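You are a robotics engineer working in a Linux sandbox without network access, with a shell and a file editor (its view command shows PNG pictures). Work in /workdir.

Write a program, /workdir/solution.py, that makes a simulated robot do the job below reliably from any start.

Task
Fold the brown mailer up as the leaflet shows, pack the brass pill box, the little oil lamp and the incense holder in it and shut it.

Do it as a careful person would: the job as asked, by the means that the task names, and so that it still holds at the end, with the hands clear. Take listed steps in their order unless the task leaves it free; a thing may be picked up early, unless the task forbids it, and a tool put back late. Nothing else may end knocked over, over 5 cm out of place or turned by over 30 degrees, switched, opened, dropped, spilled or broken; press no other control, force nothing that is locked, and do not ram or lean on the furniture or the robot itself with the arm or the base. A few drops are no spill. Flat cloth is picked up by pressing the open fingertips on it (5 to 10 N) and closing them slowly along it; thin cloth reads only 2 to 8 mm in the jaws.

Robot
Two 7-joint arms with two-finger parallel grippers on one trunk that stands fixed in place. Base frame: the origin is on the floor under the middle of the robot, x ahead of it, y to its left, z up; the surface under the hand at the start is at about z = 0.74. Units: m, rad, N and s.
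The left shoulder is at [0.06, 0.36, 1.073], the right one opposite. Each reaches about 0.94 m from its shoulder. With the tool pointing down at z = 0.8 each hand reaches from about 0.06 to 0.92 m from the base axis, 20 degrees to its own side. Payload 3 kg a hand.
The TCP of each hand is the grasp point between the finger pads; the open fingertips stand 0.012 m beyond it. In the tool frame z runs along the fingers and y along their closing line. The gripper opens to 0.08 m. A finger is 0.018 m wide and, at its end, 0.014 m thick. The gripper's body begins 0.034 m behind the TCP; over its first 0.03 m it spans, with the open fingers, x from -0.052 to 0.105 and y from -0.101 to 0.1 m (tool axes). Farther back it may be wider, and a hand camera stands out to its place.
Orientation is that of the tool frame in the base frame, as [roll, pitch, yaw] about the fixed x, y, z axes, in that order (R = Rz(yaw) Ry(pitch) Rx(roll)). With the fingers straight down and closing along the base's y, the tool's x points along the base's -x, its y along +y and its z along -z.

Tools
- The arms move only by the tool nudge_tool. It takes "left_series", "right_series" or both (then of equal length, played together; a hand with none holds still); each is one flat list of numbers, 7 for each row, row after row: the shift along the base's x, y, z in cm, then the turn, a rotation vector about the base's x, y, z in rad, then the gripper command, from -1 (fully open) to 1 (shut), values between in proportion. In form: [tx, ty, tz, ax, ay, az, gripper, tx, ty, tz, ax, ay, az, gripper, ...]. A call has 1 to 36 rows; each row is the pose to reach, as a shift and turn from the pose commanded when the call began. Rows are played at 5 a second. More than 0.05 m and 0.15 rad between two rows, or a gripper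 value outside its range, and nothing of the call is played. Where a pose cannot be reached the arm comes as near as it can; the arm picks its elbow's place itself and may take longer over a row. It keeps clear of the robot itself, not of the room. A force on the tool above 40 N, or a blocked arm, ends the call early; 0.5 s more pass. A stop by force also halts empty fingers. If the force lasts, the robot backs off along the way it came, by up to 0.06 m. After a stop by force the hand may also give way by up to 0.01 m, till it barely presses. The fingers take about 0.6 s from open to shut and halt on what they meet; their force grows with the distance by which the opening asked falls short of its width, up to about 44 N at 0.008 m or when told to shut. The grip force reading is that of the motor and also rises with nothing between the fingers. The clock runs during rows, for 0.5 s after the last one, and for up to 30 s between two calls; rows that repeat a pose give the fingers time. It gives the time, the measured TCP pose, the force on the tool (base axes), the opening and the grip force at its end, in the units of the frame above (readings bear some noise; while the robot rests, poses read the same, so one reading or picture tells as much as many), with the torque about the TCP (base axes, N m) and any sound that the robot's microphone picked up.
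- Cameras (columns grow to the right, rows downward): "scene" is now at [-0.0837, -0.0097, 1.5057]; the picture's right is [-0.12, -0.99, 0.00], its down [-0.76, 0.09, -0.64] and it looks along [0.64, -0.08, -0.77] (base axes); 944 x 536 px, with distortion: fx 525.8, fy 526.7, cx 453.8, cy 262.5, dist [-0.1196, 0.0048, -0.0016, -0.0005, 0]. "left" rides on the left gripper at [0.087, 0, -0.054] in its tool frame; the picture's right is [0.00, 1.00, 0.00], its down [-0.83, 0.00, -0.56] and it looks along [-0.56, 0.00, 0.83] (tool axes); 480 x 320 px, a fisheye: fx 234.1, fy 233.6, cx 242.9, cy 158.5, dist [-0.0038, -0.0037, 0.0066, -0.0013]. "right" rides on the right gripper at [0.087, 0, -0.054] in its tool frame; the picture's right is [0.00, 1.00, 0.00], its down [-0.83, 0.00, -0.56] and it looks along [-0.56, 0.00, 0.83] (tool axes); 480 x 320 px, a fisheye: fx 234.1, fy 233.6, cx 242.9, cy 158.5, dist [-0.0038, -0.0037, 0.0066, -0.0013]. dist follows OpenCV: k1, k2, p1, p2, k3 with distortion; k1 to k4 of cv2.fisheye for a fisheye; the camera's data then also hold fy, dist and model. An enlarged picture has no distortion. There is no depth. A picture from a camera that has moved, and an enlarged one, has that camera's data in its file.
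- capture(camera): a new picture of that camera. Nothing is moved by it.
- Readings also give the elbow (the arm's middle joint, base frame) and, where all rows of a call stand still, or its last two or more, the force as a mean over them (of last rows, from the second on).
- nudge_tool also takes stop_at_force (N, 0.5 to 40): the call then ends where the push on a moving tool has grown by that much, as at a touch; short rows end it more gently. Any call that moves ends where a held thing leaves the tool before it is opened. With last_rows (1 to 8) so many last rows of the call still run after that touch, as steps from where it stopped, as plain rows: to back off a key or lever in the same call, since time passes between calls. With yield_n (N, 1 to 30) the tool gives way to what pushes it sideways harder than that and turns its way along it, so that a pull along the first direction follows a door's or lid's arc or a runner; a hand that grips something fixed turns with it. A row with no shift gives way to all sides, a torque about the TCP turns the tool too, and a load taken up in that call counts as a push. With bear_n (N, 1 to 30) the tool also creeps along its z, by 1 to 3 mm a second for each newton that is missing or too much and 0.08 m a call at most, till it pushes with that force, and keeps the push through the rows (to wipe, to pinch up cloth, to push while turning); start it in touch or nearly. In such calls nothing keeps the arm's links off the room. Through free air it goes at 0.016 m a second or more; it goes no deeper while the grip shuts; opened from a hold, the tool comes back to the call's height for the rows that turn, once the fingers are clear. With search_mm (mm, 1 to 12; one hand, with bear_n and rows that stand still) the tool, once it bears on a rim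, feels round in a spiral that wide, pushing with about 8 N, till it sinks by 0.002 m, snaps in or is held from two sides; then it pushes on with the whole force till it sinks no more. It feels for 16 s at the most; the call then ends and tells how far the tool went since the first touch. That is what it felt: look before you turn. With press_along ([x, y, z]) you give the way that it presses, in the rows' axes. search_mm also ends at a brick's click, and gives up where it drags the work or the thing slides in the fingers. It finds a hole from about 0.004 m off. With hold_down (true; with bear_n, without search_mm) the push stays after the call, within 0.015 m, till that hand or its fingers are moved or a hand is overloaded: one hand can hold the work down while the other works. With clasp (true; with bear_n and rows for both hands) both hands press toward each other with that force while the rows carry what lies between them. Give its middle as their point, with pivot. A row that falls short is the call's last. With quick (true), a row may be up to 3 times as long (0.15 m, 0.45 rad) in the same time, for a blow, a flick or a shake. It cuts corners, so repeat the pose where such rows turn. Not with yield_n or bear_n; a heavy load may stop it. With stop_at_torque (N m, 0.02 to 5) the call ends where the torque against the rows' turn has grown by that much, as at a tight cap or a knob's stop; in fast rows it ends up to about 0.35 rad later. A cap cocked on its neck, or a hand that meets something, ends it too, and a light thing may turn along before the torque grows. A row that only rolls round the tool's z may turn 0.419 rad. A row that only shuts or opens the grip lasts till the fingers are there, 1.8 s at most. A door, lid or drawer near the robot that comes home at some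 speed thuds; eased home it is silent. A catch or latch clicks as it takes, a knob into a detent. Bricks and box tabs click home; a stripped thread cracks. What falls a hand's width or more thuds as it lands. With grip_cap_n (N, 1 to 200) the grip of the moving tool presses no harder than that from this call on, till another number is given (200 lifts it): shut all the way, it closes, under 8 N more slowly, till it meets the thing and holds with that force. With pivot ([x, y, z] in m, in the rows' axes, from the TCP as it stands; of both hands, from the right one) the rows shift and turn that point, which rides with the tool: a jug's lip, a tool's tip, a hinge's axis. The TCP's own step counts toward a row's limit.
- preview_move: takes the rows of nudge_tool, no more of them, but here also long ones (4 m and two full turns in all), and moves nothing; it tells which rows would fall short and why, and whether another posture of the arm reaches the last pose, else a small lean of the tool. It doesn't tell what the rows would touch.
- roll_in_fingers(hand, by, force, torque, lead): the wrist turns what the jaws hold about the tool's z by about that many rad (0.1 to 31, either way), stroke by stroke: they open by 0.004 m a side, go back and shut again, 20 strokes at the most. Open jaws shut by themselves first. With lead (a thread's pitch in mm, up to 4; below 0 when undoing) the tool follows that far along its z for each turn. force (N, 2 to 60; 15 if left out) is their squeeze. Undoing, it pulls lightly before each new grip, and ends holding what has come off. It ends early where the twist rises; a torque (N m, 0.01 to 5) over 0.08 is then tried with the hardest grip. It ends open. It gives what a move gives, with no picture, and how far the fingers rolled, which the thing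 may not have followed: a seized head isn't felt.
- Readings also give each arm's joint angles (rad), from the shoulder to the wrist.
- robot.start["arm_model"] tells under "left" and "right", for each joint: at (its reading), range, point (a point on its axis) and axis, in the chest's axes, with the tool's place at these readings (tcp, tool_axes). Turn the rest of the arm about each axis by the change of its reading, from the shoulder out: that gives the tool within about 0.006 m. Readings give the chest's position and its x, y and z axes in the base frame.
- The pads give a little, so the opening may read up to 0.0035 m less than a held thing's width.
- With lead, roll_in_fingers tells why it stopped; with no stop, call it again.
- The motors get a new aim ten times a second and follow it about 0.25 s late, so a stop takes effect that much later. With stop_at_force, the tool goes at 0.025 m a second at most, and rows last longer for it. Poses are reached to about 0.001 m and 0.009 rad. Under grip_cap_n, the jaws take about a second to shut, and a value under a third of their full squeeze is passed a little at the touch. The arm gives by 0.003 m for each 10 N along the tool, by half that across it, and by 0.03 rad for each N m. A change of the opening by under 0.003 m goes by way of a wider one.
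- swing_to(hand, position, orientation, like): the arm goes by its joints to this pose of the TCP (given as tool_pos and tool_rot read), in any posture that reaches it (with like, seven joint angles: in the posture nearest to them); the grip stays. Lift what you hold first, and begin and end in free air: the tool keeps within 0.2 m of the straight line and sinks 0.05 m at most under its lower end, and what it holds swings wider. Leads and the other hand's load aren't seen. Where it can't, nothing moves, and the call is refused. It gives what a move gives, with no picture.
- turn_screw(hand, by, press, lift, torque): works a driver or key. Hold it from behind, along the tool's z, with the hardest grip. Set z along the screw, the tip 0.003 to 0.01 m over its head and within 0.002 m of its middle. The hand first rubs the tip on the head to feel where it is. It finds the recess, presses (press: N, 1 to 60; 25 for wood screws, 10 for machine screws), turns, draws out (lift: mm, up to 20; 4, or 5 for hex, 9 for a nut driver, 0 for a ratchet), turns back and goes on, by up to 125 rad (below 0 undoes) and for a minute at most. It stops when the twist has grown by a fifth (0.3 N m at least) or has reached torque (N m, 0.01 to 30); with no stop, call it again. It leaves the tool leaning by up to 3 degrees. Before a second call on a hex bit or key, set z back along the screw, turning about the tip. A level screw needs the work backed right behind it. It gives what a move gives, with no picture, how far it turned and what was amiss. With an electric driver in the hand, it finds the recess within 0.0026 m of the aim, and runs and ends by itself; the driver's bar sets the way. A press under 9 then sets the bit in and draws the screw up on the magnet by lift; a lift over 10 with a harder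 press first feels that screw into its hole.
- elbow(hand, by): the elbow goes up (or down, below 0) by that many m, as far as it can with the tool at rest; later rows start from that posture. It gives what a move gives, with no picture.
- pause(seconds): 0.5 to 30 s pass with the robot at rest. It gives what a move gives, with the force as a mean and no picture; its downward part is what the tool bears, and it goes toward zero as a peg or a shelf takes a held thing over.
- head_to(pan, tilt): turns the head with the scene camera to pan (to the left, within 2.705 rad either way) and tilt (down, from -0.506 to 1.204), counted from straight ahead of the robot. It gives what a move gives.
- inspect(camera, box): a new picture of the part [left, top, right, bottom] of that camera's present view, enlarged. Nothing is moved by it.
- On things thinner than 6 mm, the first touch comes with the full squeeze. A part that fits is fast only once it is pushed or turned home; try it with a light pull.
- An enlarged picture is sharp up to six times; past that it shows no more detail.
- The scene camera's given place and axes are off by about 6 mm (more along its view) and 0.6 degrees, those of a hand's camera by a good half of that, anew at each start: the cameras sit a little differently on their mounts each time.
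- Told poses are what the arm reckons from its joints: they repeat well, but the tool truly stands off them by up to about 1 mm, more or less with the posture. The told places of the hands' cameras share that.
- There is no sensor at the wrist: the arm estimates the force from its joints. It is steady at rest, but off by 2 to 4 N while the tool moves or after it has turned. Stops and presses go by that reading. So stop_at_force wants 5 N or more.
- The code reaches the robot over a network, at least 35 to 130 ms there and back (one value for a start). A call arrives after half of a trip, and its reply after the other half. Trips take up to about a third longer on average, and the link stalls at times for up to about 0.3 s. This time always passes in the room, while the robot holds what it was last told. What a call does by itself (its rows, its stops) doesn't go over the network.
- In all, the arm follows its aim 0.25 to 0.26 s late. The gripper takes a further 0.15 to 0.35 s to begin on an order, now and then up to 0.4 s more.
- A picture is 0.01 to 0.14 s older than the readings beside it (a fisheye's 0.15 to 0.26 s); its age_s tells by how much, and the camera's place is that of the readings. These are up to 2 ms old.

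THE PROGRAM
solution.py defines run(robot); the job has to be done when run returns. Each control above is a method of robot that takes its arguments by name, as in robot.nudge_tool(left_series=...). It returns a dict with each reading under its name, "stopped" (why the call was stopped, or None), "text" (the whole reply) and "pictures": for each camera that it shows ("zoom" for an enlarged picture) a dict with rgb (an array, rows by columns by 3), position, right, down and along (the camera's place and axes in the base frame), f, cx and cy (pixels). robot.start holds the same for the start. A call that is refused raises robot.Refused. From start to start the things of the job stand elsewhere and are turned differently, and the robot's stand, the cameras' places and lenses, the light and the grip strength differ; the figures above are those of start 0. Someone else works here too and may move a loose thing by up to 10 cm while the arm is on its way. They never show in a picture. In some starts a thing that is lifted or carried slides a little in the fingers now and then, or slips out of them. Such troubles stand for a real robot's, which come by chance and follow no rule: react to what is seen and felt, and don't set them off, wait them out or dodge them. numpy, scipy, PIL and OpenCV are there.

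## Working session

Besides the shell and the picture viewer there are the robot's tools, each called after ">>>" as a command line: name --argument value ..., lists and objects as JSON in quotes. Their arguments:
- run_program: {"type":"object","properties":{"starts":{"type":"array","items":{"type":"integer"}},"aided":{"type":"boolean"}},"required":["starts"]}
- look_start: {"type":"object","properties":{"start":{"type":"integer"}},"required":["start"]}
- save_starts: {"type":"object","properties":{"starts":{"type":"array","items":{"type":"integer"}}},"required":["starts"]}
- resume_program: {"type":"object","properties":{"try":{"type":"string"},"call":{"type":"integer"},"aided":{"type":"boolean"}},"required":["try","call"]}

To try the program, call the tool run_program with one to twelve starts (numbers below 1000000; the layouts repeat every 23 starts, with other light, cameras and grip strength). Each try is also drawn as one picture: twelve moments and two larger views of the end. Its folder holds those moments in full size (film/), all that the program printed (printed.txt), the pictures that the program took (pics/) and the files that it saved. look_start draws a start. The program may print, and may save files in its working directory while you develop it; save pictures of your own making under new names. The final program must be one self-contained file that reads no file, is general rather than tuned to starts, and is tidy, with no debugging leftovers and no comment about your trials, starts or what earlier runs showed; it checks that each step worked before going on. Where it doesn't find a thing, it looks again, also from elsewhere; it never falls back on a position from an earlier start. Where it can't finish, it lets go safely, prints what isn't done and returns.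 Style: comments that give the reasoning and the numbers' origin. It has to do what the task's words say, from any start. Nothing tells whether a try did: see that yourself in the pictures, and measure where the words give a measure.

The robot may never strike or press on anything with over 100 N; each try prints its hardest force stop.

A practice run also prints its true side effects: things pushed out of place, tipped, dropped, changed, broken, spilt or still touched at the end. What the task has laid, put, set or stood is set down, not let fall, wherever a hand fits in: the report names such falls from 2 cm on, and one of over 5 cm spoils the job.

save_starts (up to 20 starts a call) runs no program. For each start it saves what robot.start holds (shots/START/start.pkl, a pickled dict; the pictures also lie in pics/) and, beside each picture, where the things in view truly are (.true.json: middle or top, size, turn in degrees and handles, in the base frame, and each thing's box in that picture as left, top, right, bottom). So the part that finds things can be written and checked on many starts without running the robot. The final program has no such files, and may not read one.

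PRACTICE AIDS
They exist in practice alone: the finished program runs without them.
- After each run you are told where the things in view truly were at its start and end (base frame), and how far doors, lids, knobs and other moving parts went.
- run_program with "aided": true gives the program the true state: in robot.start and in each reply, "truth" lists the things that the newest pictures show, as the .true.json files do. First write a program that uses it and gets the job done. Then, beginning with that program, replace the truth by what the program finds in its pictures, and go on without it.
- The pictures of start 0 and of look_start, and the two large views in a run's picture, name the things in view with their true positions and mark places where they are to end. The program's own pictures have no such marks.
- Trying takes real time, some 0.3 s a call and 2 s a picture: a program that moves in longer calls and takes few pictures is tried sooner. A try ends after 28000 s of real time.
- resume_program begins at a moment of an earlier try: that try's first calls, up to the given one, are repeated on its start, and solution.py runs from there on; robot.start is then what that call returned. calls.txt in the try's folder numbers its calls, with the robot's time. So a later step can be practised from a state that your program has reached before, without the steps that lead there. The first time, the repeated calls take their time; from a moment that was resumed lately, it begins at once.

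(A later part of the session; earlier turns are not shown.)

```bash
cd /workdir; cat dev/e_fold.py
```

```text
class Job(Handling):
    """The steps of the leaflet."""

    def work_place(self):
        """Where the blank is folded: before the robot, square to the table's edge and jutting over it."""
        x, slope = self.plan.front_edge()
        return Frame(x + HALF_DEPTH + WALL - OVERHANG, 0, -np.degrees(slope))

    def slide_to(self, target):
        """Slide the flat blank to the target frame. A shut hand in each of two opposite corners
        between an ear and a side panel holds it in every direction without any friction."""
        axes = {side: aim(side, 180) for side in HAND}

        def corner(side, gap, z):
            sign = -1 if side == front else 1
            return np.array([sign * (HALF_DEPTH + FINGER_WIDTH / 2 + gap),
                             side * (EAR_EDGE + FINGER_THICK + gap - 0.001), TIP + z])
        front = RIGHT if self.box.yaw > 0 else LEFT     # this front corner is well on the table
        for _ in range(3):
            self.go({s: self.over(s, corner(s, 0.018, 0), axes[s], SHUT) + [STAY] * 2 for s in HAND})
            plan, expected = self.view_hand(front, self.box.to_base([0.08, 0, 0]), 0.36, 0.002), self.box
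            self.box, _, share = plan.fit(plan.search(plan.fill([self.table_top]), self.box, {}, range(-20, 21, 4), 0.12), {})
            self.seen(self.box, {}, (), share)
            if self.box.near(expected, 0.03, 4):
                break
        self.go({s: [(corner(s, 0.018, 0.05), axes[s], None), (corner(s, 0.018, 0.005), None, None), STAY] for s in HAND})
        self.go({s: [(corner(s, 0.018, 0.0003), None, None), STAY, (corner(s, 0, 0.0003), None, None)]
                 for s in HAND}, step=0.005)
        start = self.box
        frames = [start.toward(target, t) for t in np.linspace(0.1, 1, 10)]
        self.go({s: [(start.from_base(frame.to_base(corner(s, 0, 0.0003))), turn("z", frame.yaw - start.yaw) @ axes[s], None)
                     for frame in frames] + [STAY] for s in HAND}, step=0.01)
        self.box = target
        self.go({s: [(corner(s, 0.005, 0.002), None, None), (corner(s, 0.005, 0.03), None, None)] for s in HAND}, step=0.01)

    def line_up(self):
        """The hands place the blank more exactly than the scene camera sees, so the camera is
        corrected by it, till the blank is seen where it was put and where it belongs."""
        for _ in range(5):
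            self.make_room(self.work_place())
            target = self.work_place()
            self.slide_to(target)
            self.look()
            agreed = self.box.near(target, 0.003, 0.7)
            if self.box.near(target, 0.035, 3):
                self.calibrate(target)
            if agreed and self.box.near(self.work_place(), 0.004, 1.5):
                return self.make_room(target)
        raise Failed("the blank does not lie at the table's edge")

    def fold_front_wall(self):
        """The wall's edge overhangs the table. The right hand comes up under it, leaning so that
        the edge rests on the fingers' slope, and carries it over while the left holds the floor."""
        holder, width = aim(LEFT, 0, back=18), 0.06

        def pusher(angle):
            R = aim(RIGHT, 180, back=-35)
            along = np.array([-np.cos(np.radians(angle)), 0, np.sin(np.radians(angle))])
            outward = np.array([-along[2], 0, along[0]])
            edge = np.array([-HALF_DEPTH, 0, CARD / 2]) + WALL * along + CARD / 2 * outward
            # Up to 55 degrees the edge lies 12 mm up the fingers; then their tips push the wall's face.
            inward = R[:, 2] if angle < 55 else -along
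            return edge + 0.012 * inward - R @ [-FINGER_WIDTH / 2, 0, TIP], R, width
        self.go({RIGHT: self.over(RIGHT, [-0.16, -0.2], aim(RIGHT, 180, back=-35), width)})
        self.press(LEFT, 0.02, 0, holder, width, 0.005)
        p, R, _ = pusher(0)
        self.go({RIGHT: [(p + [-0.03, 0, 0.1], R, width), (p + [-0.03, 0, -0.022], R, width), (p + [0, 0, -0.022], R, width)]})
        self.go({RIGHT: [pusher(a) for a in range(0, 100, 5)]}, step=0.006)
        self.go({RIGHT: [pusher(a) for a in np.arange(100, 157, 4)] + SETTING}, step=0.006)
        self.log('over')
        self.go({RIGHT: [pusher(a) for a in np.arange(150, 60, -8)]})
        self.log('rest')

        self.pressing.clear()
        self.go({s: [(self.at(s) + [0 if s == LEFT else -0.02, 0, 0.02], None, None)] for s in HAND})

    def pinch_front_wall(self, side, v, out=0):
        """Take the front wall between the fingers; this stands it upright and draws the blank in line."""
        R, p = aim(side, 90, out=out), np.array([-HALF_DEPTH, v, 0.05])
        self.go({side: self.over(side, p - [0.008, 0, 0], R, 0.06) + [(p - [0.008, 0, 0], R, 0.06), STAY]})
        self.go({side: [(p, R, 0.015), STAY, (p, R, SHUT), STAY, STAY, STAY]})
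        self.log('pinched')
        return p, R

    @staticmethod
    def rolled(p, R, side, angle):
        """The way point at which a hand that pinches at (p, R) has rolled the blank up on its edge of this side."""
        edge, roll = np.array([0, side * PANEL_EDGE, 0]), turn("u", -side * angle)
        return edge + roll @ (p - edge), roll @ R, SHUT

    def fold_back_wall(self):
        """The left hand tips the blank up by its front wall, so that the right hand can reach
        under the lid's wing from the side and, as a level peg, carry lid and back wall over."""
        R_peg = aim(RIGHT, 270, out=80)

        def peg(angle, v=-0.107):
            reach = np.interp(angle, [50, 100], [0.136, 0.122])
            along = np.array([np.cos(np.radians(angle)), 0, np.sin(np.radians(angle))])
            outward = np.array([along[2], 0, -along[0]])
            half = abs(outward[0]) * FINGER_THICK + abs(outward[2]) * FINGER_WIDTH / 2
            tips = np.array([HALF_DEPTH, v, CARD / 2]) + reach * along + (half + CARD / 2) * outward
            return tips - TIP * R_peg[:, 2], R_peg, SHUT
        R_hook = aim(RIGHT, 270, out=45)
        hook = standing(R_hook, SHUT, 0.187, -WING_EDGE + 0.01, 0.002)
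        self.go({RIGHT: self.over(RIGHT, [0.0, -0.3], aim(RIGHT, 180), SHUT, 0.16) + [(hook + [0, -0.04, 0.1], R_hook, SHUT)]})
        p, R = self.pinch_front_wall(LEFT, 0.03)
        self.go({LEFT: [self.rolled(p, R, LEFT, 8), STAY]}, step=0.01)
        self.go({RIGHT: [(hook + [0, -0.04, 0], None, None), (hook, None, None), STAY]})
        self.go({RIGHT: [peg(30), STAY], LEFT: [(p, R, SHUT)]}, step=0.008); self.log('peg')
        self.go({LEFT: [(None, None, 0.05), STAY, STAY]})
        self.press(LEFT, -0.012, 0, aim(LEFT, 180, back=-10), 0.06, 0.005); self.log('held')
        self.go({RIGHT: [peg(a) for a in range(35, 101, 5)] + [STAY] * 20}); self.log('100')
        self.go({RIGHT: [peg(a) for a in range(95, 44, -5)]})
        self.let_go(LEFT)
        self.press(LEFT, 0, 0.195, aim(LEFT, 90, out=18), 0.074, 0.008); self.log('held')
        self.go({RIGHT: [peg(a) for a in range(50, 101, 5)]}); self.log('100')
        self.go({RIGHT: [peg(a) for a in range(105, 131, 5)]}); self.log('130')
        self.go({RIGHT: [peg(a) for a in range(134, 143, 4)] + SETTING}); self.log('over')
        self.go({RIGHT: [peg(a) for a in range(140, 64, -5)] + [peg(65, -0.2)]}); self.log('rest')
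        self.let_go(LEFT)

    def hold_front_wall(self, side, v=0.07):
        """Pinch the front wall near this side, leaning out to leave the other hand room."""
        p, R = self.pinch_front_wall(side, side * v, out=30)
        self.go({side: [(p - 0.001 * UP, R, SHUT)]})
        self.pressing.add(side)
        return p, R

    def release_front_wall(self, side):
        self.pressing.discard(side)
        here = self.at(side)
        self.go({side: [(None, None, 0.045), STAY, STAY, (here + [0, side * 0.03, 0.05], None, None), (here + [-0.03, side * 0.2, 0.12], None, None)]})

    def fold_ears(self, side):
        """Swing both ears of this side far into the box, each with one finger of the open hand."""
        def finger(end, R, toward, angle, radius, back=0.0):
            """The finger that lies toward the given direction, against the outside of the front
            (end -1) or back (1) ear at this angle."""
            a = np.radians(angle)
            along, outward = np.array([-end * np.sin(a), side * np.cos(a), 0]), np.array([end * np.cos(a), side * np.sin(a), 0])
            corners = np.array([[x * FINGER_WIDTH / 2, y * FINGER_THICK / 2, 0] for x in (-1, 1) for y in (-1, 1)]) @ R.T
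            tip = np.array([end * HALF_DEPTH + back, side * EAR_HINGE, 0.041]) + radius * along + (CARD / 2 - (corners @ outward).min()) * outward
            return tip - R @ [0, np.sign(R[:, 1] @ toward) * (OPEN + FINGER_THICK) / 2, TIP], R, OPEN

        def front(angle):
            return finger(-1, aim(side, 180), [0, -side, 0], angle, 0.036)

        def back(angle):
            # The lid's wing overhangs this ear, so the hand leans out and passes beside the wing.
            return finger(1, aim(side, 270, back=-8, out=60), [1, 0, 0], angle, 0.045, np.interp(angle, [0, 90], [0.012, 0.004]))

        start = front(-45)
        self.go({side: self.over(side, *start) + [start]})
        self.go({side: [front(a) for a in range(-40, 141, 10)] + SETTING}); self.log('fe')
        self.go({side: [front(a) for a in range(130, 59, -10)]})

        p, R, _ = start = back(-15)
        outside = p + [0, side * 0.045, 0]
        self.go({side: self.over(side, outside - [0.06, -side * 0.03, 0], R, OPEN, 0.11) + [(outside, R, None), start]}); self.log('be start')
        self.go({side: [back(a) for a in range(-10, 51, 10)]}); self.log('be50')
        self.go({side: [back(a) for a in range(60, 91, 10)]}); self.log('be90')
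        self.go({side: [back(a) for a in range(100, 131, 10)] + SETTING}); self.log('be')
        self.go({side: [back(a) for a in range(120, 59, -10)]})
        self.go({side: [(self.at(side) + [0, side * 0.06, 0.06], None, None)]}); self.log('be rest')

    def raise_side_wall(self, side, grip, pivot):
        """The other hand, which pinches at grip, rolls the blank about the line v = pivot, so that
        this one gets under the side panel and stands it up."""
        R = turn("z", side * 12) @ aim(side, 270, out=45)

        def hook(angle):
            a = np.radians(angle)
            along, outward = np.array([0, side * np.cos(a), np.sin(a)]), np.array([0, side * np.sin(a), -np.cos(a)])
            edge = np.array([-0.01, side * HALF_WIDTH, CARD / 2]) + (PANEL_EDGE - HALF_WIDTH) * along + CARD / 2 * outward
            return edge + 0.015 * (R[:, 2] if angle < 45 else -along) - R @ [FINGER_WIDTH / 2, 0, TIP], R, SHUT
        p, _, _ = hook(11)
        outside = p + [0, side * 0.035, 0]
        roll, edge = turn("u", side * np.degrees(0.04 / (PANEL_EDGE + abs(pivot)))), np.array([0, pivot, 0])
        self.go({side: self.over(side, outside, R, SHUT) + [(outside, R, SHUT)],
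                 -side: [(edge + roll @ (grip[0] - edge), roll @ grip[1], SHUT)]}); self.log('rolled')
        self.go({side: [hook(11), STAY]}, step=0.01)
        self.go({-side: [(grip[0] - 0.001 * UP, grip[1], SHUT)], side: [hook(20)]}, step=0.005); self.log('hooked')
        self.go({side: [hook(a) for a in range(25, 61, 5)]}); self.log('60')
        self.go({side: [hook(a) for a in range(65, 96, 5)] + [STAY] * 25}); self.log('95')
        self.go({side: [hook(a) for a in range(90, 44, -9)] + [(hook(45)[0] + [0, side * 0.04, 0.02], None, None)]}); self.log('rest')

    def lock_side_wall(self, side):
        """One finger rolls the inner wall over and down; then both pinch the double wall."""
        R = aim(side, 180, back=-10)

        def fingers(pad, z, width=0.036):
            """The inner finger's pad at |v| = pad, its tip at this height."""
            return np.array([0, side * (pad + width / 2), z]) - TIP * R[:, 2], R, width
        start = fingers(0.225, 0.075)
        self.go({side: self.over(side, *start, height=0.14) + [start]})
        self.go({side: [fingers(0.17, 0.085), fingers(0.125, 0.1)]}, step=0.008); self.log('up')
        self.go({side: [fingers(0.09, 0.098), fingers(0.078, 0.092), STAY]}, step=0.006); self.log('55')
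        self.pressing.add(side)
        self.release_front_wall(-side); self.log('released')
        R_prop = aim(-side, 90, out=30)
        prop = lambda angle: (np.array([HALF_DEPTH + 0.21 * np.cos(np.radians(angle)) + 0.017, -side * 0.055, 0.208 * np.sin(np.radians(angle))]) - TIP * R_prop[:, 2], R_prop, SHUT)
        outside = prop(58)[0] - [0, side * 0.14, 0]
        self.go({-side: [(outside - [0.2, 0, 0], R_prop, SHUT), (outside, None, None), prop(58)]}); self.log('behind')
        self.go({-side: [prop(a) for a in range(65, 96, 5)] + [STAY]}, step=0.01); self.log('propped')
        self.go({side: [fingers(0.071, 0.081), fingers(0.068, 0.067), fingers(0.068, 0.03)]}, step=0.005); self.log('135')
        self.go({side: [fingers(0.078, 0.032, 0.024), STAY, fingers(0.085, 0.032, 0.016), STAY, STAY, fingers(0.095, 0.032, SHUT)] + [STAY] * 4}, step=0.005); self.log('pinch')
        self.go({side: [STAY] * 4 + [fingers(0.095, 0.0145, SHUT)] + [STAY] * 5}, step=0.002, grip_cap_n=5); self.log('pressed')
        self.go({-side: [prop(75), (outside, None, None)]}, grip_cap_n=200)
        self.pressing.clear()
        self.go({side: [fingers(0.095, 0.026, SHUT), (None, None, 0.035), STAY, STAY, (self.at(side) + 0.08 * UP, None, None), (self.at(side) + [0, side * 0.15, 0.12], None, None)]}); self.log('free')

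    @staticmethod
    def on_lid(lid, along, off=0.0, flap=None):
        """A point this far along the lid (or, given its angle, along the flap) and off its middle plane."""
        hinge, Q = np.array([HALF_DEPTH, 0, 0.0642]), turn("v", -lid)
        if flap is not None:
            hinge, Q = hinge + Q @ [0, 0, 0.1098], turn("v", -lid - flap)
        return hinge + Q @ [off, 0, along]

    def hold_flap(self, side):
        R, p = aim(side, 90, out=30), np.array([HALF_DEPTH, side * 0.05, 0.222])
        outside = p + [0, side * 0.06, 0.06]
        self.go({side: self.over(side, outside + [-0.05, side * 0.12, 0], R, 0.06, outside[2]) + [(outside, R, 0.06), (p, R, 0.06)]})
        self.go({side: [(p, R, 0.015), STAY, (p, R, SHUT), STAY, STAY, STAY, (p - 0.001 * UP, R, SHUT)]}); self.log('flap held')
        self.pressing.add(side)

    def release_flap(self, side):
        self.pressing.discard(side)
        away = self.at(side) - 0.07 * self.box.axes.T @ self.goal[side][1][:, 2]
        self.go({side: [(None, None, 0.04), STAY, STAY, (away, None, None), (away + [-0.03, side * 0.14, 0], None, None)]})

    def fold_wing(self, side):
        def peg(angle):
            R = turn("z", side * np.interp(angle, [30, 155], [0, 10])) @ aim(side, 270, out=75)
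            a = np.radians(angle)
            along, outward = np.array([-np.sin(a), side * np.cos(a), 0]), np.array([np.cos(a), side * np.sin(a), 0])
            corners = tip_corners(R, SHUT)
            middle = corners.mean(0)
            tip = np.array([HALF_DEPTH, side * 0.088, 0.133]) + 0.04 * along + (CARD / 2 - ((corners - middle) @ outward).min()) * outward
            return tip - middle, R, SHUT
        p, R, _ = start = peg(-20)
        outside = p + [0, side * 0.05, 0]
        self.go({side: self.over(side, outside + [-0.05, side * 0.08, 0], R, SHUT, 0.15) + [(outside, R, SHUT), start]})
        self.go({side: [peg(a) for a in range(-10, 111, 10)]})
        self.go({side: [peg(a) for a in range(118, 159, 8)] + SETTING}); self.log('w')
        self.go({side: [peg(a) for a in range(150, 69, -10)]})
        self.go({side: [(self.at(side) + [0, side * 0.12, 0.03], None, None)]}); self.log('w rest')

    def fold_flap(self, side):
        def grip(flap, width, v=0.082, down=0.0):
            """The way point of a level hand at the side edge of the flap."""
            return self.on_lid(0, 0.044, flap=flap) + [0, side * v, -down], turn("v", -flap) @ aim(side, 270, out=85), width
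        outside = grip(0, 0.05, 0.19)
        self.go({side: self.over(side, *outside, outside[0][2]) + [grip(0, 0.05), STAY]})
        self.go({side: [(None, None, 0.015), STAY, (None, None, SHUT), STAY, STAY, STAY]})
        self.go({side: [grip(a, SHUT, down=0.002) for a in range(0, 91, 5)] + SETTING}); self.log('f90')
        self.go({side: [grip(a, SHUT, down=0.001) for a in range(85, 54, -5)] + [grip(53, 0.016), STAY, STAY, STAY, grip(53, 0.016, 0.2)]}); self.log('f rest')

    def back_stop(self, side):
        R = turn("z", -side * 30) @ aim(side, 270, out=83)
        corners = tip_corners(R, SHUT)
        p = np.array([HALF_DEPTH + CARD / 2 - corners[:, 0].min(), side * 0.048, 0.051]) - TIP * R[:, 2] * [0, 1, 1]
        outside = p + [0.02, side * 0.12, 0]
        self.go({side: self.over(side, outside, R, SHUT) + [(outside, R, SHUT), (p + [0.02, 0, 0], R, SHUT), (p, R, SHUT)]}); self.log('backstop')
        self.pressing.add(side)

    def tuck_in(self, side):
        R = aim(side, 90, back=-12)
        across = turn("v", -12)[:, 0]

        def fingers(lid, flap, width=None, gap=0.0):
            """The near finger's edge on the flap; without a width, the far finger's edge on the lid."""
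            near = self.on_lid(lid, 0.036, CARD / 2 + gap, flap)
            if width is None:
                normal = turn("v", -lid)[:, 0]
                width = (self.on_lid(lid, 0, CARD / 2) - near) @ normal / (across @ normal)
            return near + width / 2 * across - TIP * R[:, 2] - [0, side * 0.04, 0], R, width
        p, _, w = fingers(0, 53, 0.06, 0.015)
        self.go({side: self.over(side, p + [0, side * 0.2, 0], R, w, 0.26) + [(p + 0.04 * UP, R, w), (p, R, w)]})
        self.go({side: [fingers(*x, 0.06) for x in ((0, 53), (15, 60), (28, 70), (36, 80))]}, step=0.006); self.log('36/80')
        self.go({side: [fingers(40, 90, 0.05), fingers(44, 100)]}, step=0.004); self.log('44/100')
        self.go({side: [fingers(49, 108), fingers(53, 113), STAY]}, step=0.003); self.log('53/113')
        self.go({side: [fingers(59, 113), fingers(65, 110), STAY]}, step=0.003); self.log('65/110')
        w = self.goal[side][2]
        self.go({side: [(self.at(side) - (OPEN - w) / 2 * across, None, OPEN), STAY]}, step=0.003); self.log('let go')
        far = lambda lid: (self.on_lid(lid, 0.051, CARD / 2) - OPEN / 2 * across - TIP * R[:, 2] - [0, side * 0.04, 0], R, OPEN)
        self.go({side: [far(a) for a in range(68, 85, 4)]}, step=0.004); self.log('80')
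        self.go({side: [far(88), far(93), STAY, STAY]}, step=0.003); self.log('91')
        self.go({side: [(self.at(side) + 0.06 * UP, None, None)] + [STAY] * 10}, step=0.01); self.log('up')
        self.pressing.clear()
        self.go({-side: [(self.at(-side) + [0.02, -side * 0.03, 0], None, None), (self.at(-side) + [0.0, -side * 0.2, 0.08], None, None)]})
```

```bash
cd /workdir; cat dev/d_things.py dev/y_dev.py dev/z_run.py
```

```text
# thing: (its width, height of the fingertips on it, lean of the hand, its place (u, v) in the box).
# The hand's body rests on the side walls when the fingertips are 0.02 m up, so the things are
# held high; only the holder has no flanks but those of its base. The places leave the flap and
# the wings free, and the lean keeps the back of the hand off the upright lid.
THINGS = {HOLDER: (0.040, 0.004, 0, (-0.018, 0.0)),
          LAMP: (0.042, 0.013, 14, (0.012, -0.036)),
          PILL_BOX: (0.045, 0.012, 14, (0.012, 0.036))}


class Handling(Bench):
    """Finds, moves and packs the brass things."""

    def loose_things(self):
        """Where things lie on the table in the last scene picture."""
        plan = self.plan
        return plan.things(plan.distance(~self.ground) > 0.008, plan.silhouette(self.box, self.folds))

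    def examine(self, side, xy):
        """Look at the thing near xy with the hand camera: (which it is, its middle, its spout's
        heading), or None. Two views with the wrist turned show the camera's own error, as that
        turns with the wrist; and they differ by more if the thing has just been moved."""
        for _ in range(4):
            views, turns = [], [turn("z", side * angle)[:2, :2] for angle in (30, -30)]
            for angle in (30, -30):
                self.go({side: self.over(side, self.box.from_base([*xy, 0]), self.box.axes.T @ aim(side, 180 + angle), OPEN) + [STAY] * 2})
                plan = self.view_hand(side, xy, 0.14, 0.001, 0.015)
                ground = plan.distance(~plan.fill([self.table_top])) > 0.005
                near = plan.things(ground, plan.distance(plan.silhouette(self.box, self.folds)) < 0.008)
                view = near and plan.identify(min(near, key=lambda p: np.linalg.norm(p - xy)))
                if not view:
                    return None
                views.append(view)
                if np.linalg.norm(view[1] - xy) > 0.03:
                    break
            else:
                error = np.linalg.solve(turns[0] - turns[1], views[0][1] - views[1][1])
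                self.examined(views, error, view[1] - turns[1] @ error)
                if views[0][0] == view[0] and np.linalg.norm(error) < 0.012:
                    return view[0], view[1] - turns[1] @ error, view[2]
            xy = view[1]
        return None

    def pick_up(self, side, thing, xy, spout):
        """Grip the examined thing and lift it a little. Returns the turn of the wrist."""
        width, height, lean, _ = THINGS[thing]
        if spout is not None:
            heading = (spout - self.box.yaw + 90) % 180 - 90      # the jaws take the rim beside the spout
        else:
            others = [p for p in self.loose_things() if np.linalg.norm(p - xy) > 0.035] + [xy + 1]

            def room(angle):
                jaw = 0.042 * turn("z", self.box.yaw + angle)[:2, 1]
                return min(0.05, *(np.linalg.norm(xy + s * jaw - p) for s in (1, -1) for p in others))
            heading = max((0, 30, -30, 60, -60, 90), key=room)
        R, opening = turn("z", heading) @ aim(side, 180, back=-lean), width + 0.025
        p = self.box.from_base([*xy, TABLE + height]) - TIP * R[:, 2]
        self.go({side: [(p + 0.07 * UP, R, opening), (p + 0.028 * UP, R, opening), STAY]})
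        self.go({side: [(p, R, opening)]}, step=0.007, stop_at_force=10)
        self.go({side: [STAY, (p, R, SHUT)] + [STAY] * 6}, grip_cap_n=25)
        self.log('gripped ' + thing)
        if abs(self.width(side) - width) > 0.006:
            raise Stopped("the fingers missed the " + thing)
        self.go({side: [(p + 0.008 * UP, R, SHUT), STAY]}, step=0.004)

    def carry(self, side, thing, places, **options):
        """Take the held thing through these (u, v, height of its foot); turn the wrist straight
        on the way if told."""
        _, height, lean, _ = THINGS[thing]
        R = aim(side, 180, back=-lean)
        self.go({side: [(np.array([u, v, z + height]) - TIP * R[:, 2], R, SHUT) for u, v, z in places]}, **options)

    def release(self, side, opening, lift):
        self.go({side: [STAY, (None, None, opening)] + [STAY] * 3}, grip_cap_n=200)
        self.go({side: [(self.at(side) + lift * UP, None, None)]}, step=0.02)

    def headroom(self, xy, to):
        """Things are carried just over the table, unless the way leads over another one."""
        way = np.linspace(xy, to, 30)
        crossed = any(np.linalg.norm(way - p, axis=1).min() < 0.085 for p in self.loose_things() if np.linalg.norm(p - xy) > 0.035)
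        return 0.03 if crossed else 0.008

    def work_area(self, target):
        """Where no thing may lie: on the blank's way to the target, and where hands pass low."""
        plan, box = self.plan, self.box
        u, v, _ = np.moveaxis(target.from_base(np.dstack([plan.grid, np.zeros(plan.grid.shape[:2])])), -1, 0)
        swept = plan.fill([box.to_base([(*p, 0) for p in rectangle(-0.09, 0.09, -0.185, 0.185)])[:, :2]])
        for t in np.linspace(0, 1, 8):
            swept |= plan.silhouette(box.toward(target, t), self.folds)
        return (plan.distance(swept) < 0.055) | (abs(v) < np.where(u < 0.06, 0.385, 0.31))

    def parking_place(self, xy, area):
        """The free place nearest to xy, well off the table's edges, the leaflet and other things."""
        plan = self.plan
        card = plan.distance(plan.silhouette(self.box, self.folds)) < 0.02
        large = [blob for blob in plan.blobs(~plan.table & ~card & self.ground, 0.07)] + [np.zeros_like(card)]
        free = ((plan.distance(area) > 0.02) & (plan.distance(~self.ground) > 0.06) & (plan.grid[..., 0] < 0.78)
                & (plan.distance(np.any(large, axis=0)) > 0.12) & (plan.grid[..., 1] * xy[1] > 0))
        for p in self.loose_things():
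            if np.linalg.norm(p - xy) > 0.035:
                free &= np.linalg.norm(plan.grid - p, axis=-1) > 0.1
        if not free.any():
            raise Failed("there is no free place to put a thing aside")
        return plan.grid[free][np.linalg.norm(plan.grid[free] - xy, axis=1).argmin()]

    def handle(self, xy, destination):
        """Pick up the thing near xy and hand it to destination(side, thing, its place). If it is
        gone or slips, the hand withdraws; the next look shows where it is."""
        side = LEFT if xy[1] > 0 else RIGHT
        try:
            found = self.examine(side, xy)
            if found:
                destination(side, *found)
        except Stopped as why:
            print("trying again:", why)
            self.release(side, self.width(side) + 0.007, 0.06)

    def make_room(self, target):
        """Put aside the things that lie where the folding needs room."""
        def put_aside(side, thing, xy, spout):
            place = self.parking_place(xy, area)
            height = self.headroom(xy, place)
            here, there = (self.box.from_base([*p, 0])[:2] for p in (xy, place))
            self.pick_up(side, thing, xy, spout)
            self.go({side: [(self.at(side) + (height - 0.008) * UP, None, None)]})
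            self.carry(side, thing, [(*there, height)], step=0.025)
            self.carry(side, thing, [(*there, 0.001)], step=0.006)
            self.release(side, THINGS[thing][0] + 0.025, 0.05)
        for _ in range(10):
            area = self.work_area(target)
            in_the_way = [p for p in self.loose_things() if self.plan.sample(area, p[None])[0] > 0.5]
            if not in_the_way:
                return
            self.handle(max(in_the_way, key=lambda p: abs(p[1])), put_aside)
            self.look()
        raise Failed("a thing is still in the way")

    def pack(self):
        """The holder goes in first, since the fingers that bring the others pass over its base."""
        packed, known = set(), []

        def put_in(side, thing, xy, spout):
            known.append((thing, xy))
            if thing != HOLDER and HOLDER not in packed:
                return
            _, grip, lean, (u, v) = THINGS[thing]
            beside = (-0.01, side * 0.29)
            height = self.headroom(xy, self.box.to_base([*beside, 0])[:2])
            self.pick_up(side, thing, xy, spout)
            self.go({side: [(self.at(side) + (height - 0.008) * UP, None, None)]})
            self.carry(side, thing, [(*beside, height), (-0.01, side * 0.22, 0.02), (-0.01, side * 0.17, 0.04),
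                                     (-0.01, side * 0.15, 0.08), (-0.01, v, 0.08), (u, v, 0.05)], step=0.025)
            self.carry(side, thing, [(u, v, 0.021 + 0.00037 * lean - grip)], step=0.008); self.log('down')
            self.release(side, self.width(side) + 0.007, 0.07)
            packed.add(thing)
            self.go({side: [(np.array([-0.02, side * 0.28, CLEAR]), None, None)]})
        for _ in range(12):
            loose = self.loose_things()
            if not loose:
                return
            waiting = [p for p in loose if HOLDER in packed or not any(t != HOLDER and np.linalg.norm(p - xy) < 0.03 for t, xy in known)]
            self.handle(min(waiting or loose, key=lambda p: p[1]), put_in)
            self.look()
        raise Failed("not all things are packed")


class Dev(Job):
    truth = {}; fresh = []; quiet = ()

    def note(self):
        T = self.reading.get('truth') or []
        self.fresh = [t['name'].replace('brown mailer ', '') for t in T]
        for n, t in zip(self.fresh, T): self.truth[n] = t

    def log(self, tag):
        self.note(); np.set_printoptions(precision=0, suppress=True, linewidth=200)
        f = lambda v: ','.join('%d' % round(x) for x in v)
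        arms = ' '.join('%s F%s w%.0f' % (HAND[s][0], f(self.force(s) @ self.box.axes), self.width(s) * 1000) for s in HAND)
        line = [tag, '|', arms]
        if 'brown mailer' in self.truth:
            m = self.truth['brown mailer']
            ab = lambda n: ''.join(w[0] for w in n.split()) if n != 'lid' else n
            last = self.__dict__.setdefault('last', {})
            now = {n: self.truth[n]['now'] for n in sorted(self.fresh) if 'now' in self.truth[n] and abs(self.truth[n]['now'] - last.get(n, 0)) > 1.5}
            last.update(now)
            line += ['| box', f(self.box.from_base(m['centre'])[:2] * 1000), 'y%d' % round(m['yaw'] + 90 - self.box.yaw), 't%.0f' % m['tilt'] if m['tilt'] else '', *('%s=%.0f' % (ab(n), a) for n, a in now.items())]
        print(*line, *[l for l in self.reading.get('text', '').split('\n') if 'heard' in l], '#%d' % self.robot.n)

    def seen(self, box, folds, free, share):
        self.note(); m = self.truth.get('brown mailer')
        err = 'err %.1f,%.1f,%.1f' % ((box.x - m['centre'][0]) * 1e3, (box.y - m['centre'][1]) * 1e3, box.yaw - m['yaw'] - 90) if m else ''
        print('seen %.3f,%.3f,%.1f' % (box.x, box.y, box.yaw), 'share %.2f' % share, err, *('%s=%.0f' % (n, folds[n]) for n in free), '#%d' % self.robot.n)

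    def examined(self, views, error, xy):
        self.note(); t = [t for n, t in self.truth.items() if views[0][0] in n]
        print('exam', views[0][0], views[1][0] == views[0][0], xy.round(3).tolist(), 'cam', (error * 1e3).round(1).tolist(), 'err', t and ((xy - t[0]['centre'][:2]) * 1e3).round(1).tolist())


class Counted:
    def __init__(self, robot, n=0):
        self.r, self.n, self.start, self.Refused = robot, n, robot.start, robot.Refused

    def __getattr__(self, name):
        def call(**kw):
            self.n += 1
            return getattr(self.r, name)(**kw)
        return call


def run(robot):
    j = Dev(Counted(robot))
    j.look(); j.line_up()
    j.fold_front_wall(); j.folds["front wall"] = 87; j.folds["left front ear"] = j.folds["right front ear"] = -13; j.look()
    j.fold_back_wall(); j.folds["back wall"] = 75; j.look("back wall")
    j.hold_front_wall(RIGHT); j.fold_ears(LEFT); j.release_front_wall(RIGHT)
    grip = j.hold_front_wall(LEFT); j.fold_ears(RIGHT); j.raise_side_wall(RIGHT, grip, PANEL_EDGE); j.lock_side_wall(RIGHT)
    j.folds.update({"front wall": 90, "back wall": 90, "left front ear": 82, "left back ear": 75, **{"right " + n: 90 for n in ("front ear", "back ear", "side wall", "wall top", "inner wall")}})
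    j.look("back wall")
    grip = j.hold_front_wall(RIGHT, 0.05); j.raise_side_wall(LEFT, grip, -0.1); j.lock_side_wall(LEFT)
    j.folds.update({"left " + n: 90 for n in ("front ear", "back ear", "side wall", "wall top", "inner wall")})
    j.look("lid"); j.pack()
    j.hold_flap(RIGHT); j.fold_wing(LEFT); j.release_flap(RIGHT)
    j.hold_flap(LEFT); j.fold_wing(RIGHT); j.release_flap(LEFT)
    j.fold_flap(LEFT); j.folds.update({"left wing": 93, "right wing": 93, "flap": 52}); j.look("flap")
    j.back_stop(RIGHT); j.tuck_in(LEFT); j.folds.update({"lid": 90, "flap": 90}); j.look("lid"); j.log('end')
```

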